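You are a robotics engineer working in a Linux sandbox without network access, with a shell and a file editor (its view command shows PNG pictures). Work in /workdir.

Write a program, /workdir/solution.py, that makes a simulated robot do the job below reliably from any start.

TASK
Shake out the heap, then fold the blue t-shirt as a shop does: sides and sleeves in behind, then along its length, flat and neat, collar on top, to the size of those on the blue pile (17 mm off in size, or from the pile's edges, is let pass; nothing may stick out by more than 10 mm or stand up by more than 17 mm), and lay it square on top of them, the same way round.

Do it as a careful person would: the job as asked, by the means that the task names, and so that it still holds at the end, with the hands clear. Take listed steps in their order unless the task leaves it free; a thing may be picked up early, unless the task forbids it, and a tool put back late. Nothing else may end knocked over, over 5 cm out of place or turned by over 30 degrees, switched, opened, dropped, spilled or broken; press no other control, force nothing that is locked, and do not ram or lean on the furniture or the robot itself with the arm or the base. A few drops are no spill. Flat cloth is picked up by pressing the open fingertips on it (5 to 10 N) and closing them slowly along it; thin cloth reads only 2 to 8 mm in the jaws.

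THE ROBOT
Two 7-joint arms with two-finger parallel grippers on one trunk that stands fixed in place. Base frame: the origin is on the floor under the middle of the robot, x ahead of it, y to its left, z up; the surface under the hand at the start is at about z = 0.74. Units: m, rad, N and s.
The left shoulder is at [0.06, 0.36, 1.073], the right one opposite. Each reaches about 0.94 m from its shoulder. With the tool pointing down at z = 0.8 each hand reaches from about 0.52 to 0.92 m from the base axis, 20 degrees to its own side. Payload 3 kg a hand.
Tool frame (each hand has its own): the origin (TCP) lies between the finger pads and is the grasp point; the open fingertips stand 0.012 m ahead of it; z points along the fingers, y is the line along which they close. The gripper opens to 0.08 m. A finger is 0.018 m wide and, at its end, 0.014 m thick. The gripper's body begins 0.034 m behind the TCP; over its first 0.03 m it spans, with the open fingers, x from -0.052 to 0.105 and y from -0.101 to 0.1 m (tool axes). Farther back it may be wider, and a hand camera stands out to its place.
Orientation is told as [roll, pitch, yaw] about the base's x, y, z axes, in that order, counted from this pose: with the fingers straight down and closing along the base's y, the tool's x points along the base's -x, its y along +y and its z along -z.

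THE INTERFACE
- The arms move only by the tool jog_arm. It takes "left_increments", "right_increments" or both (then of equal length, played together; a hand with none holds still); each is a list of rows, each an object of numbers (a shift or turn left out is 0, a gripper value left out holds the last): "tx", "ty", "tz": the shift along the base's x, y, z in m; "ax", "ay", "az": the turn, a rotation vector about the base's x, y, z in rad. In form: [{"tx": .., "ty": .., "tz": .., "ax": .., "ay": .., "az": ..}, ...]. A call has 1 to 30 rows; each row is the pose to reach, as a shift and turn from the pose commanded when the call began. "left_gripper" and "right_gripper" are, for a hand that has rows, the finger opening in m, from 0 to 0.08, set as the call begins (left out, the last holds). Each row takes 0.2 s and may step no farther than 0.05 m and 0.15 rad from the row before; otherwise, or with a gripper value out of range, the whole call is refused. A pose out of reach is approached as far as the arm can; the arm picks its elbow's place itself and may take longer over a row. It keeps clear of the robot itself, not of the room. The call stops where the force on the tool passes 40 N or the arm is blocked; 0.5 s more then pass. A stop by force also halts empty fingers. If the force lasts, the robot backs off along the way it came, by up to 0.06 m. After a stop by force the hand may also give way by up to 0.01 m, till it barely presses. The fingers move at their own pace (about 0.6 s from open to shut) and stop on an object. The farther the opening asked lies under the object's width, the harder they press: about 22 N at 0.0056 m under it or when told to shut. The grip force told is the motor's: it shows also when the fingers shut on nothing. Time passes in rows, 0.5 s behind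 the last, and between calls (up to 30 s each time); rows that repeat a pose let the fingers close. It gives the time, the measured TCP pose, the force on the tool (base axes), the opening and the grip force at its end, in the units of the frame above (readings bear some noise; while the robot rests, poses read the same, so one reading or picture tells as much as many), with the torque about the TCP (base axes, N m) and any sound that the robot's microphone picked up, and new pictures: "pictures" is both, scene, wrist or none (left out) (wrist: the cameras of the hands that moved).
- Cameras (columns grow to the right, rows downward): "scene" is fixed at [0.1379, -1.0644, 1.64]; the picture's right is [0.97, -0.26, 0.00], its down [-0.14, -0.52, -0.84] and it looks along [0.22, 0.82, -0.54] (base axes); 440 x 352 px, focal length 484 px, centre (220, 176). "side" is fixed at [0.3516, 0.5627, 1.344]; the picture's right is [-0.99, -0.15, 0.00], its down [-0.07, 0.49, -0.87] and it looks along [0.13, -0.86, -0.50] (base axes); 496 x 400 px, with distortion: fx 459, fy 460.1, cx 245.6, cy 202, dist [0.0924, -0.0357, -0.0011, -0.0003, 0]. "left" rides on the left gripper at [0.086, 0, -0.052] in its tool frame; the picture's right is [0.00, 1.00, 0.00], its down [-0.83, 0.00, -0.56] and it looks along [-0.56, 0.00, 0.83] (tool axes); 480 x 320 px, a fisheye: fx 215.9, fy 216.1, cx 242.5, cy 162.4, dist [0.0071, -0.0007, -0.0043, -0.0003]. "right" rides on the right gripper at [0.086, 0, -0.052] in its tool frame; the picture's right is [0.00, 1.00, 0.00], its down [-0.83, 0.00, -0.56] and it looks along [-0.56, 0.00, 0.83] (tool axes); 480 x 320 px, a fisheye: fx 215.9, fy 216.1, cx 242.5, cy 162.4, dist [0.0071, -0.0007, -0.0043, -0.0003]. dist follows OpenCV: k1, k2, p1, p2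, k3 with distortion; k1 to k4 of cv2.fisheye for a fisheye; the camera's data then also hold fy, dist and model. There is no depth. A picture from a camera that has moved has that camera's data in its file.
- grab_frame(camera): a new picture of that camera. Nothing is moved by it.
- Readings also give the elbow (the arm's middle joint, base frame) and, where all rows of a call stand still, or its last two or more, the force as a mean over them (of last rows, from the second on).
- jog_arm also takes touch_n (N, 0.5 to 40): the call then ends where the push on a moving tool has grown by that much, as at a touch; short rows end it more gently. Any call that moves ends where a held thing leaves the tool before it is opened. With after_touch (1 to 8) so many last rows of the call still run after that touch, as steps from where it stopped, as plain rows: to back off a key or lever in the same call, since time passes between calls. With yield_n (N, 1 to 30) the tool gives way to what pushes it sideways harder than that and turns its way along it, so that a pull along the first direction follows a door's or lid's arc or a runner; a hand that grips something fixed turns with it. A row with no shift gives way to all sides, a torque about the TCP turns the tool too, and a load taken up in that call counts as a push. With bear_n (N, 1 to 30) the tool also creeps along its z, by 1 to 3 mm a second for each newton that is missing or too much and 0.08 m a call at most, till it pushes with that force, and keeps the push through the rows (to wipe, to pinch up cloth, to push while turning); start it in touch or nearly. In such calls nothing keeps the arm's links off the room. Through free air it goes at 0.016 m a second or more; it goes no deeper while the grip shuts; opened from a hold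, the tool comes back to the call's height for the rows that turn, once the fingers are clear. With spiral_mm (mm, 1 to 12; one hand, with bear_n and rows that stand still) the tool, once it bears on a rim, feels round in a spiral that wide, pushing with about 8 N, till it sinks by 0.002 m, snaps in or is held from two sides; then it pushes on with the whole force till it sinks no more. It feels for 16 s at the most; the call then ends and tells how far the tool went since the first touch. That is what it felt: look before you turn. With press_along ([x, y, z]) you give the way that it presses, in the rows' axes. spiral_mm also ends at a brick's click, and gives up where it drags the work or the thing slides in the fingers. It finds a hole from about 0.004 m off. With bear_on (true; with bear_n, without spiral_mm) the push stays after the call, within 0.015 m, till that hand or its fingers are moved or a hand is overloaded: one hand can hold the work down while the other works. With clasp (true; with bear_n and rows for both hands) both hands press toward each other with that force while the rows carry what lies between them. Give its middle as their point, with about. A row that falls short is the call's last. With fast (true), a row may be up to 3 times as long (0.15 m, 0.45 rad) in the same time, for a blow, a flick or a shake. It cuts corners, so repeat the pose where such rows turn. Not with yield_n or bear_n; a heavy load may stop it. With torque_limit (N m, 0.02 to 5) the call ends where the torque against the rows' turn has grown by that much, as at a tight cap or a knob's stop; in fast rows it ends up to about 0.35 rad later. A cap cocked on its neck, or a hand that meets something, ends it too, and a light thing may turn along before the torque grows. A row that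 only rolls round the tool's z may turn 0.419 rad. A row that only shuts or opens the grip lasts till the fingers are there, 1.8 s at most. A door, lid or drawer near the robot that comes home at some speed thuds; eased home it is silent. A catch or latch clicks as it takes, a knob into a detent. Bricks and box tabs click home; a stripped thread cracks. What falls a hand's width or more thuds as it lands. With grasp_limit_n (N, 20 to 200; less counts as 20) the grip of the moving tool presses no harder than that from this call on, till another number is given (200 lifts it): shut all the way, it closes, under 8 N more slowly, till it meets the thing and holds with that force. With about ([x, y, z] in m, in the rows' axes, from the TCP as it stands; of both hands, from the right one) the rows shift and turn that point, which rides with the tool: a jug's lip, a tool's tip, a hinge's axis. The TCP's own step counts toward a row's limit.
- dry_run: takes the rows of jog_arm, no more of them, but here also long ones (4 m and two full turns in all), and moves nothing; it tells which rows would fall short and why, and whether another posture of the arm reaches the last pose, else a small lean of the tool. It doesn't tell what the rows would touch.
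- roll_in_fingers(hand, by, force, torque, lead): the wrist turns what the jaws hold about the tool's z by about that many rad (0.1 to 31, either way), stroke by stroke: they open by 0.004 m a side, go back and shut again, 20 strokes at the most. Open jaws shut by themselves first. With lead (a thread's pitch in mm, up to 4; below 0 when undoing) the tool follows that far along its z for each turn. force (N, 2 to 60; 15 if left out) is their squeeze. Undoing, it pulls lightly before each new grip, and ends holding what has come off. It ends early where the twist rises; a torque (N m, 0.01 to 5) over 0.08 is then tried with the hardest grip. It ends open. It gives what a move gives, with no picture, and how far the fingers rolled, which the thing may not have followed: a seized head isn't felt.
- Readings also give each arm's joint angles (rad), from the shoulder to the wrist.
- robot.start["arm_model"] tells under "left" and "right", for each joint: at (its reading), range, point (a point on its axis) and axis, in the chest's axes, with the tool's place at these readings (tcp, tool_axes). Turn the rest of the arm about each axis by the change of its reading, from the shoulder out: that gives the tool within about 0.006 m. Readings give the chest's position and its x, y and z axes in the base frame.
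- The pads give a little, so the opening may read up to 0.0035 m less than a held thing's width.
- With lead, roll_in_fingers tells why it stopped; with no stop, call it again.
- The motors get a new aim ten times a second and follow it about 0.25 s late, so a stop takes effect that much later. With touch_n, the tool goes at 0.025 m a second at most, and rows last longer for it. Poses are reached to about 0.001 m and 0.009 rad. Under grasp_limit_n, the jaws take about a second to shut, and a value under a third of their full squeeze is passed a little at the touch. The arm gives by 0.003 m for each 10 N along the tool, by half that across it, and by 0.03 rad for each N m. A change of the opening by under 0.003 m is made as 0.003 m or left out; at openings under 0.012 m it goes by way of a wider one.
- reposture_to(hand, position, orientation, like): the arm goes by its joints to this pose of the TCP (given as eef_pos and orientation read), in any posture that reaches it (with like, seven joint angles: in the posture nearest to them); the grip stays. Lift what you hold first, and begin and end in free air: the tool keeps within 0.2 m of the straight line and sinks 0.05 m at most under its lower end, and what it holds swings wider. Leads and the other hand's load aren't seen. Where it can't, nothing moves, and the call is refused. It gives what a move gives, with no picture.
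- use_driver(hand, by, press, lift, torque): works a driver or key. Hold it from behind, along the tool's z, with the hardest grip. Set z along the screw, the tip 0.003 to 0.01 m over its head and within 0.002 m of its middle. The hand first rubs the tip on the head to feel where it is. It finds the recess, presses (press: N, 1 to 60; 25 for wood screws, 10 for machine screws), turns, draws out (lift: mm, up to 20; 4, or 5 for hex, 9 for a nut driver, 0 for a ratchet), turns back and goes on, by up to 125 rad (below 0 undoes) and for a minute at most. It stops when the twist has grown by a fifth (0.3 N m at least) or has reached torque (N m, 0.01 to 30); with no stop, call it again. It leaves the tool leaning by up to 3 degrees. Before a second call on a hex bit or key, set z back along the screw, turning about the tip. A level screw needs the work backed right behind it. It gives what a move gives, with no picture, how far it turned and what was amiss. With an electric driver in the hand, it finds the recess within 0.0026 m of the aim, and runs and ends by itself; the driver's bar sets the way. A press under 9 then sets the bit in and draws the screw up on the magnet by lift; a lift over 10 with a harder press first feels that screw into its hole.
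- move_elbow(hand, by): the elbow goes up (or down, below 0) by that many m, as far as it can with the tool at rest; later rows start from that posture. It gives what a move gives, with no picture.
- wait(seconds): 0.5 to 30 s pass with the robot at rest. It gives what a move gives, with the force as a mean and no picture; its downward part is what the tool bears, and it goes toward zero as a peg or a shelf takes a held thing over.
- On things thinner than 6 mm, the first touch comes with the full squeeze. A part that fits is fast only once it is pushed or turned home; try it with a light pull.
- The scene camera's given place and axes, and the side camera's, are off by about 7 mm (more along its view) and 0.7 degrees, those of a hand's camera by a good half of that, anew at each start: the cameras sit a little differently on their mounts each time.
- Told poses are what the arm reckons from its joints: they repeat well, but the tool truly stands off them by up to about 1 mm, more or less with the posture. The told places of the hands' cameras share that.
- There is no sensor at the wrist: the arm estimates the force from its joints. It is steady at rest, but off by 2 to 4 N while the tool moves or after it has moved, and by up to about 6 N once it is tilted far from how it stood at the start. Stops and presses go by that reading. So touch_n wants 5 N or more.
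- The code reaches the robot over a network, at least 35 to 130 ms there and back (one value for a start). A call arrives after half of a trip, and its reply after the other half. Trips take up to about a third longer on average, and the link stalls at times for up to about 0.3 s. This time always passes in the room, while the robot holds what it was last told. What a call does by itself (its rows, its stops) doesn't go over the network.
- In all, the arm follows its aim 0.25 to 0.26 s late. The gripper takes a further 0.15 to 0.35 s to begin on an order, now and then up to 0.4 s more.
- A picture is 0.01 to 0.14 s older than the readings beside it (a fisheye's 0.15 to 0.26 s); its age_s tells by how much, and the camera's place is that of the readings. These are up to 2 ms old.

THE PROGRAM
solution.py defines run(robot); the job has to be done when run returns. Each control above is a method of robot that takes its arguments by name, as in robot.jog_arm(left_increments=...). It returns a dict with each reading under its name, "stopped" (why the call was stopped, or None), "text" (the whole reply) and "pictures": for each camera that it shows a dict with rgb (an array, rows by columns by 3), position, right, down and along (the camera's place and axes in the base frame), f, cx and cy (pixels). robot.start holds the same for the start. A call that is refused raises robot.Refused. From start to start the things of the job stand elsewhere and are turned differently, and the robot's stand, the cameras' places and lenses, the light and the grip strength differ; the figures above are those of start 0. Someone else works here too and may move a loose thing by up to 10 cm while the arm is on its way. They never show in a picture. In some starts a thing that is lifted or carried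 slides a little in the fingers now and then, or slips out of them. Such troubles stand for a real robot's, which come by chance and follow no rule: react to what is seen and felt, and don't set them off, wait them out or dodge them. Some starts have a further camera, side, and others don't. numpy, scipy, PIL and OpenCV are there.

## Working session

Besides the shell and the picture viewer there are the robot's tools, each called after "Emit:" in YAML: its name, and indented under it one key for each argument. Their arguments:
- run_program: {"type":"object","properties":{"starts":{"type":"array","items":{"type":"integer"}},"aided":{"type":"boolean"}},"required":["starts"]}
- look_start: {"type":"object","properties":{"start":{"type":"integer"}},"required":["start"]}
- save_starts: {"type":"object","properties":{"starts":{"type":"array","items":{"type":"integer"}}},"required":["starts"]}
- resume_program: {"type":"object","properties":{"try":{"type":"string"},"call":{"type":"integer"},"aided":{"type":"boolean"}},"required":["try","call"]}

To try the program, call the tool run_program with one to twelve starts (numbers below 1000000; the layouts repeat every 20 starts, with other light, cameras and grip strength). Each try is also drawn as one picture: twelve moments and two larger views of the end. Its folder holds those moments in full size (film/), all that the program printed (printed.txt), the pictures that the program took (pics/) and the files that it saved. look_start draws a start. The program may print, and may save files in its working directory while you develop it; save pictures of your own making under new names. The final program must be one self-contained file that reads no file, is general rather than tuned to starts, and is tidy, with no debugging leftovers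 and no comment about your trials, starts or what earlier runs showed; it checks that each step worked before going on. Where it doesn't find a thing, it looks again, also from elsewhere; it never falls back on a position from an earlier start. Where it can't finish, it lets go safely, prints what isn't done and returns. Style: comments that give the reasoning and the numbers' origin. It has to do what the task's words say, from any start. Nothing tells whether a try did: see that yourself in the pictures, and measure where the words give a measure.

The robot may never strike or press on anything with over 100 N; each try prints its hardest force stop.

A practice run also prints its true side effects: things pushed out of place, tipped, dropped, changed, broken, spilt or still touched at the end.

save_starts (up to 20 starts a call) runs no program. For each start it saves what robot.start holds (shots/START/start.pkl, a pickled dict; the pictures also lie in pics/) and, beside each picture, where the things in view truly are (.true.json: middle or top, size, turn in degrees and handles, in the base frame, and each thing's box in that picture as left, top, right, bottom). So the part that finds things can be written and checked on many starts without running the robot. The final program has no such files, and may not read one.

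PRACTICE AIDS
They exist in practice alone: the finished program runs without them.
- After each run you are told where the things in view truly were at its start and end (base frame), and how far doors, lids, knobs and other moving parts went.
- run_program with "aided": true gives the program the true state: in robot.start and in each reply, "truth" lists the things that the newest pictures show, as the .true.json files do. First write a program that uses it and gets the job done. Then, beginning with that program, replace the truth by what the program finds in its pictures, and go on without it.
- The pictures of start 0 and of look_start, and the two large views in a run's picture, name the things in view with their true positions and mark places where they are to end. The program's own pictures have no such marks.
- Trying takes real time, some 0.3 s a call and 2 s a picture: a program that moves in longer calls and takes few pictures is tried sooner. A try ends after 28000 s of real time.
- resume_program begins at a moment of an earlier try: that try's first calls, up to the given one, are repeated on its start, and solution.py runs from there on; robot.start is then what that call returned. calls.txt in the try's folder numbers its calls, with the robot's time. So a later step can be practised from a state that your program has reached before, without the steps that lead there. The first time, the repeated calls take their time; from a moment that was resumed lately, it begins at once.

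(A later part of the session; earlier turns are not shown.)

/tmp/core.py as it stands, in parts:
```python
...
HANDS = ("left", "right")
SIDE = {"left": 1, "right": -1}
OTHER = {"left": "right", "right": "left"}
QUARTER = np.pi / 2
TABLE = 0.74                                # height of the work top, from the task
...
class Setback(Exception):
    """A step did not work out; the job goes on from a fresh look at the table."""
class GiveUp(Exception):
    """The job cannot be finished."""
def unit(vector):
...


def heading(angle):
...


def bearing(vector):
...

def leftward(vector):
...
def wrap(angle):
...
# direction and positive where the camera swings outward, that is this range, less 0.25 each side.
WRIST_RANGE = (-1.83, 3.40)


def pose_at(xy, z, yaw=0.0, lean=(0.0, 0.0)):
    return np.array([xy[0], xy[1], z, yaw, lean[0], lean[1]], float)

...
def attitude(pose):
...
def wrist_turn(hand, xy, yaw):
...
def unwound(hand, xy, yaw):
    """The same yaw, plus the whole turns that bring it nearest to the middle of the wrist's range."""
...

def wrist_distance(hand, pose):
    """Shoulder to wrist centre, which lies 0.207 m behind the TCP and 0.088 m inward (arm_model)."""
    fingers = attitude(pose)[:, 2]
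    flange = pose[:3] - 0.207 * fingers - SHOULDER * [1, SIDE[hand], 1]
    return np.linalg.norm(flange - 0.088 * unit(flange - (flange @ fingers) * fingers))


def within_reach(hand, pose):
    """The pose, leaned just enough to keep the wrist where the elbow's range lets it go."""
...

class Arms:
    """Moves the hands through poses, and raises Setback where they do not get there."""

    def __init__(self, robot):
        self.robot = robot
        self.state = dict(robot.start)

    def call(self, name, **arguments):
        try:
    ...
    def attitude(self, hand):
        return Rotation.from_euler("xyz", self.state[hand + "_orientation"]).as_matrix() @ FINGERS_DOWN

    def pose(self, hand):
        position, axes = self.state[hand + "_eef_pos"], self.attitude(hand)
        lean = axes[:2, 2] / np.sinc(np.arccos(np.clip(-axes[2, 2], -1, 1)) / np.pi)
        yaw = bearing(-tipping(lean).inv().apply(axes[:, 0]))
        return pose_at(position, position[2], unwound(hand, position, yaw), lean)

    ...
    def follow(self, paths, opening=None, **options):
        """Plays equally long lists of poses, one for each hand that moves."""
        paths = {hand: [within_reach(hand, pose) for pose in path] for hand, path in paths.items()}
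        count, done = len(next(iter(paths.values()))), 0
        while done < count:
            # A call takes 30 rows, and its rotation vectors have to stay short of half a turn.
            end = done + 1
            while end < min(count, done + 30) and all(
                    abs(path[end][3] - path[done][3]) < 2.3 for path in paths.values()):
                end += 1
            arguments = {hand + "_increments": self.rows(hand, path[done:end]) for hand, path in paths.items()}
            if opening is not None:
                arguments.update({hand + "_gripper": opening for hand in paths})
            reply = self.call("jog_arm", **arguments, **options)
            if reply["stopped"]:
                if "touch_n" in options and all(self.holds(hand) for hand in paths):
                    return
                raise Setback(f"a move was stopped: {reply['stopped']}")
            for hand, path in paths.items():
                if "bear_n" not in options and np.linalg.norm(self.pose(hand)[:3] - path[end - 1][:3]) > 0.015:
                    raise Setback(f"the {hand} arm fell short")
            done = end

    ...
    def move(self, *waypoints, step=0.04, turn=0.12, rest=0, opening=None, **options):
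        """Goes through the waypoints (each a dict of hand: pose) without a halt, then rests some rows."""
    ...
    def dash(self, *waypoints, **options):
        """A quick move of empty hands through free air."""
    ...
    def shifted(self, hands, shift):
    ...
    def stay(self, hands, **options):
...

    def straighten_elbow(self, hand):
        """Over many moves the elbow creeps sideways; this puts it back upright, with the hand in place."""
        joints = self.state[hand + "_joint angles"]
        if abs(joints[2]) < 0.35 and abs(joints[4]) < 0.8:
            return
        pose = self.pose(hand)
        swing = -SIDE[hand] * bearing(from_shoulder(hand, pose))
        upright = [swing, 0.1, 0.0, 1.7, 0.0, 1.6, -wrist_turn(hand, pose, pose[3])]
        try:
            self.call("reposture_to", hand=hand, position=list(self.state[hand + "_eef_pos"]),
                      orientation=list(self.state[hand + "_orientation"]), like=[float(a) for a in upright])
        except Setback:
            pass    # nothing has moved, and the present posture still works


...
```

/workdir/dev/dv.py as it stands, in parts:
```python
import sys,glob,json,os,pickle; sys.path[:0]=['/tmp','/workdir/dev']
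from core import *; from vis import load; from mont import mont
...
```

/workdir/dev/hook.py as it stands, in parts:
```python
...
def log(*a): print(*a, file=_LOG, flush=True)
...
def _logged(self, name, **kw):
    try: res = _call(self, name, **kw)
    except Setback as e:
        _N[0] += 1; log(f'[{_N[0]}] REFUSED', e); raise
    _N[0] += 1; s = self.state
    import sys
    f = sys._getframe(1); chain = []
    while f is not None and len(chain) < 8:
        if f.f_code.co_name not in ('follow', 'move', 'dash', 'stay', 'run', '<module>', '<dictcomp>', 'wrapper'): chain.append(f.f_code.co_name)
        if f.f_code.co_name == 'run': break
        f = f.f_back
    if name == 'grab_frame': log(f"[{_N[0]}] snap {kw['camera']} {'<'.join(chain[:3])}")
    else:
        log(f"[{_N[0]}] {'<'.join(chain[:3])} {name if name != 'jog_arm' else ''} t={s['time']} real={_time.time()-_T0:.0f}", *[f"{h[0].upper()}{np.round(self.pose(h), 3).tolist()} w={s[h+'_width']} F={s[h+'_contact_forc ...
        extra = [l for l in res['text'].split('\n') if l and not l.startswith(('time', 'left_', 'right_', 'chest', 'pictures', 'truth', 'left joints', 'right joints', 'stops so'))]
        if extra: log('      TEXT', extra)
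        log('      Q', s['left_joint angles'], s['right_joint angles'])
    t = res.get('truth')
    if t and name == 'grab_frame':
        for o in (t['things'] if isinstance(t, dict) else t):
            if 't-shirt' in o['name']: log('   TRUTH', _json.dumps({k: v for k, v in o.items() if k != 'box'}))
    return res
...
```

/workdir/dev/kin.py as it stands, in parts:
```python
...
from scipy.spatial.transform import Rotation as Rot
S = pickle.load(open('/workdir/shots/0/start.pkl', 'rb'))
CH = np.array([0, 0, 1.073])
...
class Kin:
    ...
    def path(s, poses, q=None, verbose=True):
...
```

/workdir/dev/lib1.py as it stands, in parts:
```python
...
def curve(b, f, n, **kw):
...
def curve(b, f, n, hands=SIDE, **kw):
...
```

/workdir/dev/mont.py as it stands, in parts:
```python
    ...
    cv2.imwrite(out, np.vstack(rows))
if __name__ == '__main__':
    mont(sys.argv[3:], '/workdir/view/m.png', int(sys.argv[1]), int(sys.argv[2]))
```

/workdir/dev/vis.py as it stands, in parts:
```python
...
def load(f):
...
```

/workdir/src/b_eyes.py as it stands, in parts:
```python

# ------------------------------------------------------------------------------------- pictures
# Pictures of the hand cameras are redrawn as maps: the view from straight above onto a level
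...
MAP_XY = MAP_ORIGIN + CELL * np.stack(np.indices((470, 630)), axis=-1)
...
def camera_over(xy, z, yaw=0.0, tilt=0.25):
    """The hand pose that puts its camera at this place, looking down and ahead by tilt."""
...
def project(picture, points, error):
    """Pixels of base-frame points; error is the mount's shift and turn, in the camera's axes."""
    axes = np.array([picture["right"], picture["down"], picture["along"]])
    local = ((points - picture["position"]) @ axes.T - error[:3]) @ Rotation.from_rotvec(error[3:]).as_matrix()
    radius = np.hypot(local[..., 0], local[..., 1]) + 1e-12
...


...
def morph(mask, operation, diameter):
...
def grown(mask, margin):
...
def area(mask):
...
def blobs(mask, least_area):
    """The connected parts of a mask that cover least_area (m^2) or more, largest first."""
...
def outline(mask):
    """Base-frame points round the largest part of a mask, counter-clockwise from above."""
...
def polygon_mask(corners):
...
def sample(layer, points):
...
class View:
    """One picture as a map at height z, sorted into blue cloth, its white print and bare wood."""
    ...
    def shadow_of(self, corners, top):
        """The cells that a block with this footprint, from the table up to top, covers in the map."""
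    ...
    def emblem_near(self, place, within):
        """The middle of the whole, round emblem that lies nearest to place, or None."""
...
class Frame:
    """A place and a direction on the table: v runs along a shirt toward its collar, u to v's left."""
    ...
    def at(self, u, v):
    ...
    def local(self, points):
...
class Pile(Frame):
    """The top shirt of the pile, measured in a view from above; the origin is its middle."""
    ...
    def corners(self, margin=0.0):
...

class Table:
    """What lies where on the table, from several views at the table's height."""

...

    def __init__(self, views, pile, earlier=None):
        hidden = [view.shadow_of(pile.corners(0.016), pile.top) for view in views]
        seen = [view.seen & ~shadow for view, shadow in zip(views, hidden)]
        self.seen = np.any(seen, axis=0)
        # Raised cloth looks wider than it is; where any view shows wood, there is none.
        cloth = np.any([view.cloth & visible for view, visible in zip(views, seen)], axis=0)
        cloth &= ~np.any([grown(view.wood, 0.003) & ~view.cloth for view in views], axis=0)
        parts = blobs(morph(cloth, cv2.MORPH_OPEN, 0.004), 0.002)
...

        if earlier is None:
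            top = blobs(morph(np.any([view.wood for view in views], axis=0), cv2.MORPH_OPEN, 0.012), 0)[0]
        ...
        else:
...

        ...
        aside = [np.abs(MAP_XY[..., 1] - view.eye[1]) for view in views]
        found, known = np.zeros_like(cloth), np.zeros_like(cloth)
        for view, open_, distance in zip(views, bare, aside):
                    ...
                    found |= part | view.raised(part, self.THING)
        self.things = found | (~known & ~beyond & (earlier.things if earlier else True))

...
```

View /workdir/view/m.png

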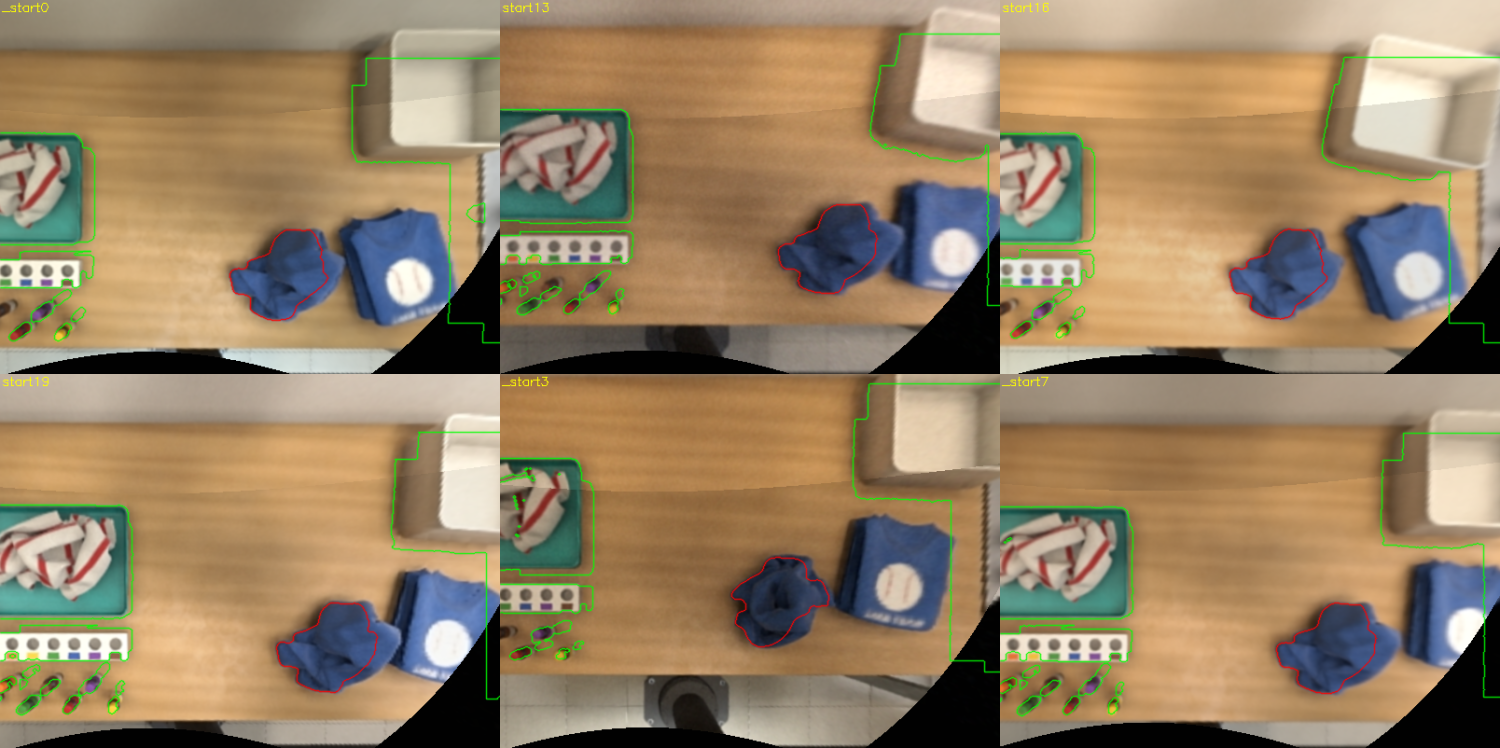

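```bash
cd /workdir; python3 - <<'E'
s=open('src/b_eyes.py').read()
s=s.replace("        self.things = found | (~known","        self.things = morph(found, cv2.MORPH_CLOSE, 0.04) | (~known")
i=s.index("        hidden = [view.shadow_of"); j=s.index("        if earlier is None:")
s=s[:i]+'''        hidden = [view.shadow_of(pile.corners(0.016), pile.top) for view in views]
        self.shirt = shirt_in(views, pile)
        self.white = np.any([view.white & ~shadow for view, shadow in zip(views, hidden)], axis=0)
        self.whole = self.shirt is not None and np.any([view.seen for view in views], axis=0)[grown(self.shirt, 0.01)].all()

'''+s[j:]
s=s.replace("np.zeros_like(cloth), np.zeros_like(cloth)","np.zeros_like(beyond), np.zeros_like(beyond)")
s=s.replace('''class Table:''','''def shirt_in(views, pile):
    """The mask of the largest piece of cloth beside the pile, or None."""
    cloth = np.any([view.cloth & ~view.shadow_of(pile.corners(0.016), pile.top) for view in views], axis=0)
    # Raised cloth looks wider than it is; where any view shows wood, there is none.
    cloth &= ~np.any([grown(view.wood, 0.003) & ~view.cloth for view in views], axis=0)
    parts = blobs(morph(cloth, cv2.MORPH_OPEN, 0.004), 0.002)
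    return polygon_mask(outline(parts[0])) if parts else None


class Table:''')
s=s.rstrip('\n')+'''

    def has_room_for(self, pose, opening):
        """Whether a hand in this pose stays off the things, the pile and the wall."""
        axes = attitude(pose)
        underside = pose[:3] + HAND_UNDERSIDE @ axes.T
        fingers = pose[:2] + np.outer([-1, 0, 1], axes[:2, 1]) * (opening / 2 + 0.014)
        return bool(np.all(underside[:, 2] - TABLE >= np.maximum(sample(self.height, underside[:, :2]), 0.012))
                    and np.all(pose[2] - TABLE >= sample(self.height, fingers)))

    def best_place(self, places, shape):
        """The frame among places that leaves most room round a shape.

        Each row of shape is (u, v, room): a point of the cloth, and the room that a hand needs
        there to pinch it later (0 if none has to).
        """
        u, v, room = np.transpose(shape)

        def margin(place):
            points = place.at(u, v)
            spare = np.minimum(sample(self.cloth_room, points), sample(self.hand_room, points) - room)
            return np.sort(np.minimum(spare, 0.04))[:4] @ [1, 0.3, 0.1, 0.1]
        return max(places, key=margin)

'''
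open('src/b_eyes.py','w').write(s)
s=open('src/a_arms.py').read()
s=s.replace('''WRIST_RANGE = (-1.83, 3.40)
''','''WRIST_RANGE = (-1.83, 3.40)
# Points on the underside of the gripper's body and of its camera, in tool axes (from the task).
HAND_UNDERSIDE = np.array([[x, y, -0.034] for x in (-0.052, -0.01, 0.035) for y in np.linspace(-0.101, 0.101, 11)]
                          + [[x, y, -0.034] for x in (0.055, 0.075, 0.095, 0.115) for y in (-0.03, 0, 0.03)])
''')
s=s.replace('''def wrist_distance(''','''def wrist_limited(hand, xy, yaw):
    turn = wrist_turn(hand, xy, yaw)
    return yaw - SIDE[hand] * (np.clip(turn, *WRIST_RANGE) - turn)


def wrist_distance(''')
open('src/a_arms.py','w').write(s)
E
cat > src/c_shape.py <<'E'

# ----------------------------------------------------------------------------- the shirt's shape
# One half of the flat shirt's outline as (u, v) from the middle of its hem, measured in pictures:
# hem corner, armpit, the two ends of the cuff, shoulder, collar tip and neck.
HALF_SHIRT = np.array([(0.157, 0.0), (0.16, 0.255), (0.205, 0.255), (0.24, 0.335),
                       (0.135, 0.385), (0.052, 0.43), (0.0, 0.42)])
SHIRT = np.vstack([HALF_SHIRT, HALF_SHIRT[-2::-1] * [-1, 1]])
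HEM_CORNER, ARMPIT, CUFF_LOW, CUFF_TIP, SHOULDER_TOP, COLLAR_TIP, NECK = HALF_SHIRT


def just_inside(mask, tip):
    """Where to pinch a tip of the cloth: about 12 mm in from both edges of a square corner."""
    return MAP_XY[mask & (np.linalg.norm(MAP_XY - tip, axis=-1) < 0.028)].mean(axis=0)


def farthest(points, direction):
    return points[np.argmax(points @ direction)]


def find_hem(shirt):
    """The hem's frame and its corners (left, right), if it lies open: a straight edge of its width
    with a square corner at each end, which no other edge of the shirt has."""
    rim = outline(shirt)
    tips = cv2.approxPolyDP(cv2.convexHull(rim.astype(np.float32)), 0.003, True)[:, 0]
    best, best_score = None, 0
    for left in tips:
        for right in tips:
            half = np.linalg.norm(left - right) / 2
            if not 0.8 < half / HEM_CORNER[0] < 1.08:
                continue
            hem = Frame((left + right) / 2, leftward(right - left))
            across, along = np.linspace(-1, 1, 15), np.linspace(0.025, 0.12, 6)
            inside = sample(shirt, hem.at(*np.meshgrid(across * (half - 0.025), along))).mean()
            beside = sample(shirt, hem.at(*np.meshgrid([-half - 0.035, half + 0.035], along))).mean()
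            below = sample(shirt, hem.at(across * half, np.full(15, -0.02))).mean()
            score = inside - beside - below
            if score > 0.88 and score + half > best_score:
                best, best_score = (hem, left, right), score + half
    if best is None:
        return None
    hem, *corners = best
    left, right = (farthest(rim[np.linalg.norm(rim - corner, axis=1) < 0.04], side * hem.across - hem.along)
                   for side, corner in zip((1, -1), corners))
    return Frame((left + right) / 2, leftward(right - left)), left, right

E
cat > src/d_job.py <<'E'

# -------------------------------------------------------------------------------------- the job

CLEAR = TABLE + 0.19    # hands pass over the heap (0.13 m) and all other things at this height
FINGERTIP = 0.012       # the fingertips stand this far ahead of the TCP, from the task


class Job:
    def __init__(self, robot):
        self.arms = Arms(robot)
        self.error = {hand: np.zeros(6) for hand in HANDS}     # of the cameras' mounts
        self.pile = self.table = None
        self.middle = 0.05      # y of the middle of the free stretch of table, till it has been seen
        self.twist = {}         # of each hand that shares the shirt, against the line between them

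    # -------------------------------------------------------------------------------- looking

    def picture(self, hand):
        return self.arms.call("grab_frame", camera=hand)["pictures"][hand]

    def rise(self, hands=HANDS):
        low = [hand for hand in hands if self.arms.pose(hand)[2] < CLEAR - 0.02]
        if low:
            self.arms.dash({hand: self.arms.pose(hand) * [1, 1, 0, 1, 1, 1] + [0, 0, CLEAR, 0, 0, 0] for hand in low})

    @staticmethod
    def parked(hand):
        return pose_at((0.45, 0.42 * SIDE[hand]), 1.08)

    def go(self, goals, opening=0.08):
        """Takes empty hands to poses well over the table, by way of their own sides if they get in each other's way."""
        self.rise(goals)
        try:
            self.arms.dash(goals, opening=opening, rest=1)
        except Setback:
            for hand in goals:
                try:
                    self.arms.dash({hand: np.r_[self.parked(hand)[:3], self.arms.pose(hand)[3:]]})
                except Setback:
                    pass    # the other hand may have to leave first
            for hand in goals:
                self.arms.straighten_elbow(hand, always=True)
            self.arms.dash({hand: self.parked(hand) for hand in goals}, goals, opening=opening, rest=1)

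    def find_pile(self):
        """Looks for the emblem on top of the pile, from one place after another."""
        top = self.pile.top if self.pile else TABLE + 0.04      # two folded shirts, till it is measured
        places = [self.pile.emblem + [0.05, 0]] if self.pile else []
        for place in places + [(0.5, -0.33), (0.55, -0.5), (0.5, -0.1), (0.62, -0.3)]:
            self.go({"right": camera_over(place, 1.22), "left": self.parked("left")})
            picture = self.picture("right")
            emblem = View(picture, self.error["right"], top).emblem_near(place, 0.25)
            if emblem is not None:
                return np.r_[emblem, top], picture
        raise GiveUp("the blue pile was not found")

    def calibrate(self):
        """Finds how the hand cameras truly sit, from the pile's emblem as seen from several sides.

        Their given places are some 4 mm and 0.4 degrees off, which is a third of all that the fold
        may miss by. The error turns with the hand while the emblem stays, so both can be solved for.
        """
        for _ in range(3):
            emblem, picture = self.find_pile()
            pictures = [("right", picture)]
            # Offset from the emblem, height, yaw and tilt: near and far, and from opposite sides.
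            for hand, offset, z, yaw, tilt in (
                    ("right", (0.03, 0.0), 1.0, 0.0, 0.2), ("right", (0.15, -0.06), 1.1, 1.5, 0.3),
                    ("right", (0.1, -0.02), 1.0, 2.9, 0.6), ("right", (0.1, -0.02), 1.25, 2.9, 0.35),
                    ("left", (0.0, 0.28), 1.05, 0.0, 0.25), ("left", (0.0, 0.27), 1.03, -1.57, 0.9),
                    ("left", (0.05, 0.25), 1.1, -3.0, 0.4)):
                aside = pose_at((0.45, min(emblem[1] - 0.12, -0.42)), 1.08) if hand == "left" else self.parked("left")
                if pictures[-1][0] != hand:
                    self.go({OTHER[hand]: aside})
                try:
                    self.go({hand: camera_over(emblem[:2] + offset, z, yaw, tilt)})
                except Setback:
                    pass    # a picture from where the hand got to serves as well
                pictures.append((hand, self.picture(hand)))

            sights = []
            for hand, picture in pictures:
                seen_at = View(picture, np.zeros(6), emblem[2]).emblem_near(emblem[:2], 0.15)
                if seen_at is not None:
                    sights.append((HANDS.index(hand), picture, project(picture, np.r_[seen_at, emblem[2]], np.zeros(6))))

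            def misfit(unknowns):
                errors = unknowns[3:].reshape(2, 6)
                pixels = [project(picture, unknowns[:3], errors[index]) - pixel for index, picture, pixel in sights]
                # Each is weighed by its spread: 0.4 px, and 2.5 mm and 0.0045 rad about each axis.
                return np.r_[np.ravel(pixels) / 0.4, np.ravel(errors / np.repeat([0.0025, 0.0045], 3))]
            fit = least_squares(misfit, np.r_[emblem, np.zeros(12)], x_scale=0.003)
            # A worse fit than 2 px means that the pile was moved meanwhile.
            if len(sights) >= 6 and np.abs(fit.fun[:-12]).max() < 5:
                self.error = dict(zip(HANDS, fit.x[3:].reshape(2, 6)))
                return fit.x[:3]
        raise GiveUp("the hand cameras could not be checked against the pile")

    def measure_pile(self, emblem):
        """From close above, where the top shirt hides the flanks of those beneath."""
        for _ in range(3):
            self.go({"right": camera_over(emblem[:2] + [0.03, 0], 1.08, tilt=0.2), "left": self.parked("left")})
            view = View(self.picture("right"), self.error["right"], emblem[2])
            seen_at = view.emblem_near(emblem[:2], 0.15)
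            if seen_at is not None and np.linalg.norm(seen_at - emblem[:2]) < 0.02:
                self.pile = Pile(view, seen_at)
                return
            emblem = self.find_pile()[0] if seen_at is None else np.r_[seen_at, emblem[2]]
        raise Setback("the pile could not be measured")

    def look(self):
        """Maps the table anew with both cameras, and from more places if the shirt is not all in view."""
        x = min(self.table.edge + 0.24, 0.53) if self.table else 0.5
        views = []
        for tilt, spread in ((0.28, 0.22), (0.6, 0.22), (0.1, 0.36)):
            self.go({hand: camera_over((x, self.middle + spread * SIDE[hand]), 1.22, tilt=tilt) for hand in HANDS})
            for hand in HANDS:
                self.arms.straighten_elbow(hand)
            pictures = {hand: self.picture(hand) for hand in HANDS}
            views += [View(pictures[hand], self.error[hand], TABLE + 0.003) for hand in HANDS]
            if len(views) == 2:
                emblem = View(pictures["right"], self.error["right"], self.pile.top).emblem_near(self.pile.emblem, 0.13)
                if emblem is not None and np.linalg.norm(emblem - self.pile.emblem) > 0.005:
                    self.measure_pile(np.r_[emblem, self.pile.top])
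                if self.table is None:
                    continue    # the first map has to reach the wall
            self.table = Table(views, self.pile, self.table)
            if self.table.whole:
                break
        if self.table.shirt is None:
            raise Setback("the shirt was not found")

    def site(self):
        """The hem's frame for folding: collar at the table's front edge, where both hands reach all of the shirt."""
        room = [0.11, 0, 0, 0.05, 0, 0, 0]      # a hand needs more at the hem than along a cuff
        shape = np.c_[SHIRT, room + room[-2::-1]]
        shape = np.vstack([shape, (shape + np.roll(shape, 1, axis=0)) * [0.5, 0.5, 0] / 1])
        x = self.table.edge + 0.035 + COLLAR_TIP[1]
        place = self.table.best_place([Frame((x, y), (-1, 0)) for y in sorted(np.arange(-0.2, 0.2, 0.005), key=abs)], shape)
        self.middle = place.origin[1]
        return place

    # -------------------------------------------------------------------------------- handling

    def pinch_pose(self, hand, xy, yaw, opening, beside=None):
        """A pose with the fingertips on the table at xy, as near to this yaw as the room allows."""
        options = []
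        for change in np.radians(np.arange(-180, 180, 15)):
            pose = within_reach(hand, pose_at(xy, TABLE + FINGERTIP, unwound(hand, xy, yaw + change)))
            if wrist_limited(hand, xy, pose[3]) != pose[3] or not self.table.has_room_for(pose, opening):
                continue
            if beside is not None and hands_gap(pose, beside) < 0.05:
                continue
            # The line of closing matters more than the camera's side; a lean along that line lifts one finger.
            uneven = abs(attitude(pose)[2, 1])
            options.append((abs(np.sin(change)) + 0.2 * abs(change) + 5 * uneven, len(options), pose))
        if not options or np.linalg.norm(min(options)[2][4:]) > 0.5:
            raise Setback(f"no room for the {hand} hand at the cloth")
        return min(options)[2]

    def pinch(self, poses, opening, depth=0.007):
        """Presses the open fingertips on the cloth (7 N, of the task's 5 to 10) and closes them along it."""
        arms = self.arms
        goals = {hand: pose + [0, 0, CLEAR - pose[2], 0, 0, 0] for hand, pose in poses.items()}
        goals.update({hand: self.parked(hand) for hand in HANDS if hand not in poses and not arms.holds(hand)})
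        self.go(goals, opening)
        arms.move({hand: pose + [0, 0, depth, 0, 0, 0] for hand, pose in poses.items()})
        arms.follow({hand: [arms.pose(hand)] * 2 for hand in poses}, bear_n=7)
        arms.stay(poses, opening=0, bear_n=7, grasp_limit_n=60)
        self.check_hold(poses)

    def check_hold(self, hands):
        for hand in hands:
            if not self.arms.holds(hand):
                raise Setback(f"the {hand} hand has no cloth in it")

    def pinch_both(self, left, right, opening=0.035):
        """Takes two points with the cameras turned outward, so that the shirt will hang square between the jaws."""
        course = bearing(left - right) - QUARTER
        poses = {"left": self.pinch_pose("left", left, course - QUARTER, opening)}
        poses["right"] = self.pinch_pose("right", right, course + QUARTER, opening, beside=poses["left"])
        self.pinch(poses, opening)
        self.note_twist()

    def shared_hold(self):
        """Where both hands are, as [x, y, z, course, span]; the left hand is on the left of the course."""
        left, right = (self.arms.pose(hand)[:3] for hand in HANDS)
        return np.r_[(left + right) / 2, wrap(bearing(left - right) - QUARTER), np.linalg.norm((left - right)[:2])]

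    def note_twist(self):
        course = self.shared_hold()[3]
        self.twist = {hand: self.arms.pose(hand)[3] - course for hand in HANDS}

    def hold_poses(self, hold):
        poses = {}
        for hand in HANDS:
            xy = hold[:2] + SIDE[hand] * hold[4] / 2 * leftward(heading(hold[3]))
            poses[hand] = pose_at(xy, hold[2], wrist_limited(hand, xy, hold[3] + self.twist[hand]))
        return poses

    def carry(self, *holds, step=0.04, **options):
        """Moves both hands through shared holds, in legs short enough to keep the span while they turn."""
        waypoints, last = [], self.shared_hold()
        for hold in map(np.asarray, holds):
            legs = int(np.ceil(abs(hold[3] - last[3]) / 0.25 + 1e-9))
            waypoints += [self.hold_poses(last + (hold - last) * (leg + 1) / legs) for leg in range(legs)]
            last = hold
        self.arms.move(*waypoints, step=step, **options)
        self.check_hold(HANDS)

    def shake(self, hands):
        up, down = self.arms.shifted(hands, (0, 0, 0)), self.arms.shifted(hands, (0, 0, -0.08))
        self.arms.follow({hand: [down[hand], up[hand]] * 3 + [up[hand]] for hand in hands}, fast=True)
        self.check_hold(hands)

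    def stretch(self, most):
        """Draws the hands apart till the cloth between them is taut, and gives that span."""
        hold = self.shared_hold()
        self.carry(np.r_[hold[:4], most], step=0.01, touch_n=6)
        return self.shared_hold()[4] - 0.006    # at 6 N each arm and the cloth have given a little

    def release(self, hands, onward=(0, 0), lift=0.008):
        """Opens the jaws and strokes the pinched bit flat in the direction onward, then lifts off."""
        self.arms.stay(hands, opening=0.03)
        onward = np.asarray(onward, float)
        self.arms.move(*(self.arms.shifted(hands, np.r_[onward * share, up])
                         for share, up in ((0.25, lift), (0.6, lift), (1, lift), (1, 0.03), (1, 0.07))))

    def let_go(self):
        """Puts down whatever is held, on the free part of the table, and opens the hands."""
        holding = [hand for hand in HANDS if self.arms.holds(hand) and self.arms.pose(hand)[2] > TABLE + 0.15]
        try:
            if holding:
                shift = [self.table.edge + 0.22, self.middle] - np.mean([self.arms.pose(h)[:2] for h in holding], axis=0)
                idle = {hand: self.parked(hand) for hand in HANDS if hand not in holding}
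                if idle:
                    self.go(idle)
                self.arms.move(self.arms.shifted(holding, np.r_[shift, 0]))
                self.arms.move({hand: self.arms.pose(hand) * [1, 1, 0, 1, 1, 1] + [0, 0, TABLE + 0.14, 0, 0, 0]
                                for hand in holding})
        except Setback:
            pass    # then it is let go where it is
        self.arms.stay(HANDS, opening=0.04)
        self.rise()

    # --------------------------------------------------------------------------- shaking out

    def pinch_rim(self):
        """Takes the shirt by a part that sticks out, where fewest layers lie; gives the hand that has it."""
        shirt = self.table.shirt
        centre, rim = MAP_XY[shirt].mean(axis=0), outline(shirt)
        tips = [farthest(rim, heading(angle)) for angle in np.radians(np.arange(0, 360, 20))]
        for tip in sorted(tips, key=lambda tip: area(shirt & (np.linalg.norm(MAP_XY - tip, axis=-1) < 0.05))):
            hand = "left" if tip[1] > centre[1] else "right"
            try:
                pose = self.pinch_pose(hand, just_inside(shirt, tip), bearing(centre - tip), 0.045)
            except Setback:
                continue
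            self.pinch({hand: pose}, 0.045)
            return hand
        raise Setback("no edge of the shirt can be reached")

    def trail(self, hand):
        """Shakes the shirt from one hand and draws it down along the table like a rope, lowest point first."""
        x, side = self.table.edge + 0.2, SIDE[hand]
        start, end = (x, self.middle - 0.17 * side), (x, self.middle + 0.24 * side)
        self.go({OTHER[hand]: pose_at((0.4, -0.52 * side), 1.1)})
        here = self.arms.pose(hand)
        # No point of the shirt is farther than 0.52 m from another.
        self.arms.move({hand: pose_at(here, max(here[2], TABLE + 0.3), here[3])},
                       {hand: pose_at(start, TABLE + 0.55, -side * QUARTER)}, step=0.045, turn=0.14)
        self.shake([hand])
        self.arms.move({hand: pose_at(end, TABLE + 0.13, -side * QUARTER, (0, -0.25 * side))}, step=0.045)
        self.check_hold([hand])

    def pinch_far_end(self, hand):
        """Takes the end of the trailed shirt that is farthest from the other hand: a hem corner or a cuff."""
        holder = self.arms.pose(OTHER[hand])
        for x in (holder[0] + 0.04, holder[0] + 0.12):
            self.go({hand: camera_over((x, self.middle + 0.18 * SIDE[hand]), 1.15)})
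            shirt = shirt_in([View(self.picture(hand), self.error[hand], TABLE + 0.005)], self.pile)
            if shirt is not None:
                rim = outline(shirt)
                rim = rim[SIDE[hand] * (rim[:, 1] - holder[1]) > 0.12]
                if len(rim):
                    tip = rim[np.argmax(np.linalg.norm(rim - holder[:2], axis=1))]
                    pose = self.pinch_pose(hand, just_inside(shirt, tip), bearing(holder[:2] - tip), 0.045, holder)
                    return self.pinch({hand: pose}, 0.045)
        raise Setback("the end of the trailed shirt was not found")

    def lay(self, end, span, length, height, swerve=0.0, step=0.035):
        """Draws the hanging shirt down along a 45 degree slope, so that it comes to lie flat behind the hands.

        The hands finish at the frame end, heading along it; with a swerve they come in on a curve.
        """
        course = bearing(end.along)
        holds = [np.r_[end.origin, TABLE + height, course, span]]
        legs = 5 if swerve else 1
        for leg in range(legs):
            run = (length - height) / legs
            turned = course + swerve * ((leg + 1) / legs) ** 1.5
            xy = holds[0][:2] - run * heading((turned + holds[0][3]) / 2)
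            holds.insert(0, np.r_[xy, holds[0][2] + run, turned, span])
        self.carry(holds[0])
        if not all(self.table.has_room_for(within_reach(hand, pose), 0.03)
                   for hand, pose in self.hold_poses(holds[-1]).items()):
            holds[-1][2] = TABLE + Table.THING - 0.02       # the hands' bodies then stay above all things
        self.carry(*holds[1:], step=step, fast=step > 0.05)
        self.release(HANDS, 0.02 * end.along)

    def hang(self, z, span):
        """Lifts the shirt in both hands till it hangs free over the front of the table, and shakes it."""
        hold = self.shared_hold()
        low = np.r_[hold[:2], max(hold[2], TABLE + 0.1), hold[3], min(hold[4], span)]
        half = np.r_[(hold[:2] + [self.table.edge + 0.18, self.middle]) / 2, TABLE + 0.25, hold[3] / 3, low[4]]
        self.carry(low, half, np.r_[self.table.edge + 0.16, self.middle, z, 0, low[4]], step=0.045)
        self.shake(HANDS)

    def shake_out(self):
        """From any tangle to the shirt laid out double along its diagonal; gives the frame of that line.

        The lowest point of a hanging shirt is a hem corner or a cuff, and hung from that, the
        lowest is the cuff or corner opposite.
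        """
        hand = self.pinch_rim()
        for turn in range(5):
            self.trail(hand)
            hand = OTHER[hand]
            self.pinch_far_end(hand)
            self.note_twist()
            if turn > 0:
                self.hang(TABLE + 0.42, 0.33)
                span = self.stretch(0.52)
                if span > 0.41 or turn == 4:    # a hem corner and the far cuff are held 0.46 m apart
                    break
                self.carry(np.r_[self.shared_hold()[:4], span - 0.04])
            self.arms.stay([OTHER[hand]], opening=0.06)
            self.arms.move(self.arms.shifted([OTHER[hand]], (0, -0.05 * SIDE[hand], 0.05)))
        self.carry(np.r_[self.shared_hold()[:4], span - 0.015])
        self.shake(HANDS)
        # Either end may be the cuff; the other cuff then lies 0.31 m behind the line, off its middle.
        shape = [(side * u, v, room) for side in (1, -1) for u, v, room in ((0.24, 0, 0.06), (0.11, -0.31, 0.07), (0.2, -0.15, 0))]
        places = [Frame((self.table.edge + x, self.middle + y), heading(course))
                  for course in (0, 0.2, -0.2, 0.4, -0.4, 0.55, -0.55) for x in (0.36, 0.38, 0.4, 0.34) for y in np.arange(-0.08, 0.08, 0.01)]
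        place = self.table.best_place(places, shape)
        self.lay(place, span - 0.01, 0.33, 0.03)
        return place

    def lay_by_cuffs(self, line):
        """From the diagonal fold to the shirt hung by both cuffs and laid with its hem free."""
        shirt = self.table.shirt
        rim = outline(shirt)
        loose = farthest(rim, -line.along)
        side = -np.sign(line.local(loose)[0])
        held = farthest(rim, side * line.across + 0.3 * line.along)
        left, right = sorted((just_inside(shirt, held), just_inside(shirt, loose)), key=lambda point: -point[1])
        self.pinch_both(left, right)
        self.hang(TABLE + 0.44, 0.40)
        span = self.stretch(0.48)
        self.lay(Frame((self.table.edge + 0.42, self.middle - 0.01), (1, 0)), span - 0.005, 0.37, 0.04)

    def face_up(self):
        return area(self.table.white & morph(self.table.shirt, cv2.MORPH_ERODE, 0.016)) > 0.0003

    def lay_by_hem(self, hem, left, right):
        """Hangs the shirt by its hem corners and lays it on the folding site, if it can face down.

        The corner in the left hand decides which face ends on top. Where the arms would have to
        cross for that, the hem is first laid pointing away from the robot, so that either hand can
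        take either corner.
        """
        left, right = (just_inside(self.table.shirt, corner) for corner in ((left, right) if self.face_up() else (right, left)))
        direct = unit(left - right)[1] > -0.3
        self.pinch_both(*((left, right) if direct else (right, left)))
        self.hang(TABLE + 0.48, 0.30)
        span = self.stretch(0.31)
        if direct:
            self.lay(Frame(self.site().origin - [0.01, 0], (1, 0)), span, 0.42, 0.025, step=self.pace)
        else:
            self.lay(Frame((self.table.edge + 0.27, self.middle - 0.14), (0, -1)), span, 0.40, 0.025, swerve=0.9)
        return direct

E
python3 - <<'E'
s=open('/workdir/src/a_arms.py').read()
s=s.replace("def straighten_elbow(self, hand):","def straighten_elbow(self, hand, always=False):").replace("if abs(joints[2]) < 0.35 and abs(joints[4]) < 0.8:","if not always and abs(joints[2]) < 0.35 and abs(joints[4]) < 0.8:")
s=s.replace('''class Arms:''','''def hands_gap(first, second):
    """The least distance, seen from above, between the bodies of two hands in these poses."""
    first, second = ((pose[:3] + HAND_UNDERSIDE @ attitude(pose).T)[:, :2] for pose in (first, second))
    return np.linalg.norm(first[:, None] - second, axis=-1).min()


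class Arms:''')
open('/workdir/src/a_arms.py','w').write(s)
E
cat >> dev/hook.py <<'E'
def overlay(job, tag='', pts=()):
    try:
        T = job.table; V = T._views
        near = np.argmin([np.abs(MAP_XY[..., 1] - v.eye[1]) + 9 * ~v.seen + 1e-3 * i for i, v in enumerate(V)], axis=0)
        im = np.clip(np.take_along_axis(np.stack([v.colour for v in V]), near[None, ..., None], 0)[0], 0, 255).astype(np.uint8)[..., ::-1].copy()
        np.savez_compressed('map_%03d.npz' % _N[0], im=im, shirt=T.shirt if T.shirt is not None else T.things & False, things=T.things, white=T.white, edge=T.edge, middle=job.middle)
    except Exception as e: log('overlay failed', e)
_tinit = Table.__init__
def _tinit2(self, views, *a): self._views = views; _tinit(self, views, *a)
Table.__init__ = _tinit2
def _wrap(name):
    f = getattr(Job, name)
    def wrapper(self, *a, **k):
        if name != 'look': log(f'>>> {name} at call {_N[0]} t={self.arms.state["time"]}')
        try: r = f(self, *a, **k)
        except Setback as e:
            log(f'!!! {name} at call {_N[0]}: {e}'); raise
        if name == 'look': overlay(self); log(f'=== look at call {_N[0]} area={area(self.table.shirt):.4f}')
        if name in ('stretch', 'measure_pile', 'site'): log('    ->', r if name == 'stretch' else vars(self.pile if name == 'measure_pile' else r))
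        return r
    setattr(Job, name, wrapper)
for _n in 'look stretch measure_pile site calibrate shake_out lay_by_cuffs lay_by_hem let_go fold fold_side fold_length stack spread_sleeve'.split():
    if hasattr(Job, _n): _wrap(_n)
E
cat > dev/x2.py <<'E'

def run(robot):
    job = Job(robot); job.measure_pile(job.calibrate())
    line = None; finals = 0; shakes = 0; hems = 0
    for step in range(12):
        try:
            job.look(); job.site()
            if finals >= 3: break
            hem = find_hem(job.table.shirt); log('HEM', hem and (hem[1], hem[2]), 'face up', job.face_up())
            last, line = line, None
            if hem:
                job.pace = (0.035, 0.11, 0.02)[finals]
                finals += job.lay_by_hem(*hem)
            elif last: job.lay_by_cuffs(last)
            elif shakes < 2:
                shakes += 1; line = job.shake_out()
            else: break
        except Setback as e:
            job.let_go()
        if _time.time() - _T0 > 1800: job.look(); break
E
cat > dev/build.sh <<'E'
#!/bin/bash
cd /workdir; cat src/*.py > /tmp/core.py; cat src/*.py dev/hook.py "$@" > solution.py; python3 -m pyflakes solution.py 2>/dev/null | head
E
chmod +x dev/build.sh; dev/build.sh dev/x2.py
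cat > dev/fake.py <<'E'
"""A kinematic stand-in for the robot, with a drawn table, to catch crashes before a real run."""
import sys, os, pickle, copy; sys.path[:0] = ['/workdir', '/workdir/dev']; os.makedirs('/tmp/fake', exist_ok=True); os.chdir('/tmp/fake')
import numpy as np, cv2, solution as S
from scipy.spatial.transform import Rotation as Rot
ST = pickle.load(open('/workdir/shots/0/start.pkl', 'rb'))
BLUE, WOOD, WHITE = (55, 90, 160), (200, 150, 90), (230, 228, 220)
def inpoly(P, poly):
    m = S.polygon_mask(poly); return S.sample(m, P)
class Fake:
    class Refused(Exception): pass
    def __init__(s, shapes):
        s.start = copy.deepcopy(ST); s.st = {k: v for k, v in s.start.items() if k != 'pictures'}; s.shapes = shapes; s.k = 0; s.stopped = None
        for h in S.HANDS: s.st[h + '_joint angles'] = [0] * 7
    def R(s, h): return Rot.from_euler('xyz', s.st[h + '_orientation']).as_matrix() @ S.FINGERS_DOWN
    def out(s, **k): return {**copy.deepcopy(s.st), 'stopped': None, 'text': '', **k}
    def jog_arm(s, **a):
        held = all(0.001 < s.st[h + '_width'] < 0.02 for h in S.HANDS); anyheld = any(0.001 < s.st[h + '_width'] < 0.02 for h in S.HANDS)
        for h in S.HANDS:
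            rows = a.get(h + '_increments')
            if not rows: continue
            assert len(rows) <= 30
            last = np.zeros(6); k = 3 if a.get('fast') else 1
            for r in rows:
                v = np.array([r[c] for c in ('tx', 'ty', 'tz', 'ax', 'ay', 'az')])
                assert np.linalg.norm(v[:3] - last[:3]) <= 0.05 * k + 1e-6, ('long', v, last)
                assert (Rot.from_rotvec(v[3:]) * Rot.from_rotvec(last[3:]).inv()).magnitude() <= 0.15 * k + 1e-6, ('turn', v, last)
                last = v
            if 'touch_n' in a: last = last * 0.7
            R = Rot.from_rotvec(last[3:]).as_matrix() @ s.R(h)
            s.st[h + '_eef_pos'] = (np.array(s.st[h + '_eef_pos']) + last[:3]).tolist(); s.st[h + '_orientation'] = Rot.from_matrix(R @ S.FINGERS_DOWN).as_euler('xyz').tolist()
            if h + '_gripper' in a: s.st[h + '_width'] = max(a[h + '_gripper'], 0.004)
        if anyheld and not any(0.001 < s.st[h + '_width'] < 0.02 for h in S.HANDS): s.k += 1
        s.st['time'] = round(s.st['time'] + 0.2 * len(rows or a.get('left_increments')) + 0.5, 1)
        return s.out(stopped='touch' if 'touch_n' in a else None)
    def reposture_to(s, **a): return s.out()
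    def wait(s, **a): return s.out()
    def grab_frame(s, camera):
        p = dict(ST['pictures'][camera]); R = s.R(camera); p['position'] = np.array(s.st[camera + '_eef_pos']) + R @ S.CAMERA_ON_HAND
        c, n = np.cos(S.CAMERA_SLANT), np.sin(S.CAMERA_SLANT)
        p['right'], p['down'], p['along'] = R[:, 1], R @ [-c, 0, -n], R @ [-n, 0, c]
        u, v = np.meshgrid((np.arange(480) - p['cx']) / p['f'], (np.arange(320) - p['cy']) / p['fy']); t = np.hypot(u, v) + 1e-9
        d = (np.sin(t) / t)[..., None] * (u[..., None] * p['right'] + v[..., None] * p['down']) + np.cos(t)[..., None] * p['along']
        def hit(z): return p['position'][:2] + d[..., :2] * ((z - p['position'][2]) / np.minimum(d[..., 2:], -1e-3))
        P = hit(0.74); im = np.full((320, 480, 3), 150, np.uint8); im[(P[..., 0] > 0.255) & (P[..., 0] < 0.895) & (P[..., 1] > -0.52)] = WOOD
        im[(P[..., 0] > 0.3) & (P[..., 0] < 0.7) & (P[..., 1] > 0.345)] = (30, 130, 120); im[(P[..., 0] > 0.64) & (P[..., 0] < 0.87) & (P[..., 1] < -0.22)] = WHITE
        polys, ball = s.shapes[min(s.k, len(s.shapes) - 1)]
        for q in polys: im[inpoly(P, q)] = BLUE
        if ball is not None: im[np.linalg.norm(P - ball, axis=-1) < 0.046] = WHITE
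        P = hit(0.777); F = S.Frame((0.44, -0.33), S.heading(0.2)); u, v = F.local(P)
        im[(abs(u) < 0.088) & (abs(v) < 0.107)] = BLUE; im[np.hypot(u, v + 0.033) < 0.046] = WHITE; im[(abs(u) < 0.055) & (abs(v + 0.095) < 0.006)] = WHITE
        p['rgb'] = cv2.GaussianBlur(im, (0, 0), 0.7); return s.out(pictures={camera: p})
def flat(o, a, up):
    F = S.Frame(o, S.heading(a)); return [F.at(*S.SHIRT.T)], (F.at(0, 0.3) if up else None)
if __name__ == '__main__':
    heap = ([np.array([[0.35, -0.15], [0.5, -0.15], [0.53, 0], [0.4, 0.05]])], None)
    diag = ([np.array([[0.64, -0.19], [0.33, -0.04], [0.38, 0.17], [0.53, 0.27], [0.64, 0.31]])], None)
    X = flat((0.72, 0.05), np.pi, False); F = S.Frame((0.72, 0.05), (-1, 0))
    def cut(lo, hi, v0=0): return [F.at(np.clip(S.SHIRT[:, 0], lo, hi), np.maximum(S.SHIRT[:, 1], v0))], None
    pack = ([F.at(np.array([-0.09, 0.09, 0.09, -0.09]), np.array([0, 0, 0.205, 0.205]))], F.at(0, 0.11))
    shapes = [heap, diag, flat((0.35, 0.05), 0, False), flat((0.525, -0.09), np.pi / 2, False), X, X, cut(-0.09, 1), cut(-0.09, 1), cut(-0.09, 0.09), pack, ([], None)]
    S.run(Fake(shapes)); os.system("grep -E '^(>>>|!!!|===|HEM|    ->)' /tmp/fake/log.txt | cut -c1-200; grep '^\\[' /tmp/fake/log.txt | tail -2")
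E
time python3 dev/fake.py
```

```text
>>> calibrate at call 0 t=0.0
>>> measure_pile at call 18 t=16.6
    -> {'origin': array([ 0.44066758, -0.32972977]), 'along': array([0.9799247 , 0.19936793]), 'across': array([-0.19936793,  0.9799247 ]), 'width': np.float64(0.17479872670674113), 'length': np.float
=== look at call 27 area=0.0251
>>> site at call 27 t=22.4
    -> {'origin': array([0.723, 0.05 ]), 'along': array([-1.,  0.]), 'across': array([-0., -1.])}
HEM None face up False
>>> shake_out at call 27 t=22.4
>>> stretch at call 55 t=66.6
    -> 0.45699999999999996
=== look at call 66 area=0.1028
>>> site at call 66 t=81.3
    -> {'origin': array([0.723, 0.045]), 'along': array([-1.,  0.]), 'across': array([-0., -1.])}
HEM (array([ 0.332, -0.036]), array([ 0.638, -0.186])) face up False
>>> lay_by_hem at call 66 t=81.3
!!! lay_by_hem at call 66: no room for the right hand at the cloth
>>> let_go at call 66 t=81.3
=== look at call 70 area=0.1027
>>> site at call 70 t=82.9
    -> {'origin': array([0.723, 0.045]), 'along': array([-1.,  0.]), 'across': array([-0., -1.])}
HEM (array([ 0.332, -0.036]), array([ 0.638, -0.186])) face up False
>>> lay_by_hem at call 70 t=82.9
!!! lay_by_hem at call 70: no room for the right hand at the cloth
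>>> let_go at call 70 t=82.9
=== look at call 74 area=0.1027
>>> site at call 74 t=84.5
    -> {'origin': array([0.723, 0.045]), 'along': array([-1.,  0.]), 'across': array([-0., -1.])}
HEM (array([ 0.332, -0.036]), array([ 0.638, -0.186])) face up False
>>> lay_by_hem at call 74 t=84.5
!!! lay_by_hem at call 74: no room for the right hand at the cloth
>>> let_go at call 74 t=84.5
=== look at call 78 area=0.1027
>>> site at call 78 t=86.1
    -> {'origin': array([0.723, 0.045]), 'along': array([-1.,  0.]), 'across': array([-0., -1.])}
HEM (array([ 0.332, -0.036]), array([ 0.638, -0.186])) face up False
>>> lay_by_hem at call 78 t=86.1
!!! lay_by_hem at call 78: no room for the right hand at the cloth
>>> let_go at call 78 t=86.1
=== look at call 82 area=0.1027
>>> site at call 82 t=87.7
    -> {'origin': array([0.723, 0.045]), 'along': array([-1.,  0.]), 'across': array([-0., -1.])}
HEM (array([ 0.332, -0.036]), array([ 0.638, -0.186])) face up False
>>> lay_by_hem at call 82 t=87.7
!!! lay_by_hem at call 82: no room for the right hand at the cloth
>>> let_go at call 82 t=87.7
=== look at call 86 area=0.1027
>>> site at call 86 t=89.3
    -> {'origin': array([0.723, 0.045]), 'along': array([-1.,  0.]), 'across': array([-0., -1.])}
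HEM (array([ 0.332, -0.036]), array([ 0.638, -0.186])) face up False
>>> lay_by_hem at call 86 t=89.3
!!! lay_by_hem at call 86: no room for the right hand at the cloth
>>> let_go at call 86 t=89.3
=== look at call 90 area=0.1027
>>> site at call 90 t=90.9
    -> {'origin': array([0.723, 0.045]), 'along': array([-1.,  0.]), 'across': array([-0., -1.])}
HEM (array([ 0.332, -0.036]), array([ 0.638, -0.186])) face up False
>>> lay_by_hem at call 90 t=90.9
!!! lay_by_hem at call 90: no room for the right hand at the cloth
>>> let_go at call 90 t=90.9
=== look at call 94 area=0.1027
>>> site at call 94 t=92.5
    -> {'origin': array([0.723, 0.045]), 'along': array([-1.,  0.]), 'across': array([-0., -1.])}
HEM (array([ 0.332, -0.036]), array([ 0.638, -0.186])) face up False
>>> lay_by_hem at call 94 t=92.5
!!! lay_by_hem at call 94: no room for the right hand at the cloth
>>> let_go at call 94 t=92.5
=== look at call 98 area=0.1027
>>> site at call 98 t=94.1
    -> {'origin': array([0.723, 0.045]), 'along': array([-1.,  0.]), 'across': array([-0., -1.])}
HEM (array([ 0.332, -0.036]), array([ 0.638, -0.186])) face up False
>>> lay_by_hem at call 98 t=94.1
!!! lay_by_hem at call 98: no room for the right hand at the cloth
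>>> let_go at call 98 t=94.1
=== look at call 102 area=0.1027
>>> site at call 102 t=95.7
    -> {'origin': array([0.723, 0.045]), 'along': array([-1.,  0.]), 'across': array([-0., -1.])}
HEM (array([ 0.332, -0.036]), array([ 0.638, -0.186])) face up False
>>> lay_by_hem at call 102 t=95.7
!!! lay_by_hem at call 102: no room for the right hand at the cloth
>>> let_go at call 102 t=95.7
=== look at call 106 area=0.1027
>>> site at call 106 t=97.3
    -> {'origin': array([0.723, 0.045]), 'along': array([-1.,  0.]), 'across': array([-0., -1.])}
HEM (array([ 0.332, -0.036]), array([ 0.638, -0.186])) face up False
>>> lay_by_hem at call 106 t=97.3
!!! lay_by_hem at call 106: no room for the right hand at the cloth
>>> let_go at call 106 t=97.3
[106] snap right picture<look
[107] let_go  t=98.0 real=9 L[0.564, 0.265, 1.144, 0.0, -0.314, 0.0] w=0.04 F=[0.0, 0.0, 0.0] R[0.564, -0.175, 1.144, -0.0, -0.314, 0.0] w=0.04 F=[0.0, 0.0, 0.0] 
real	0m10.003s
user	0m9.787s
sys	0m0.714s
```

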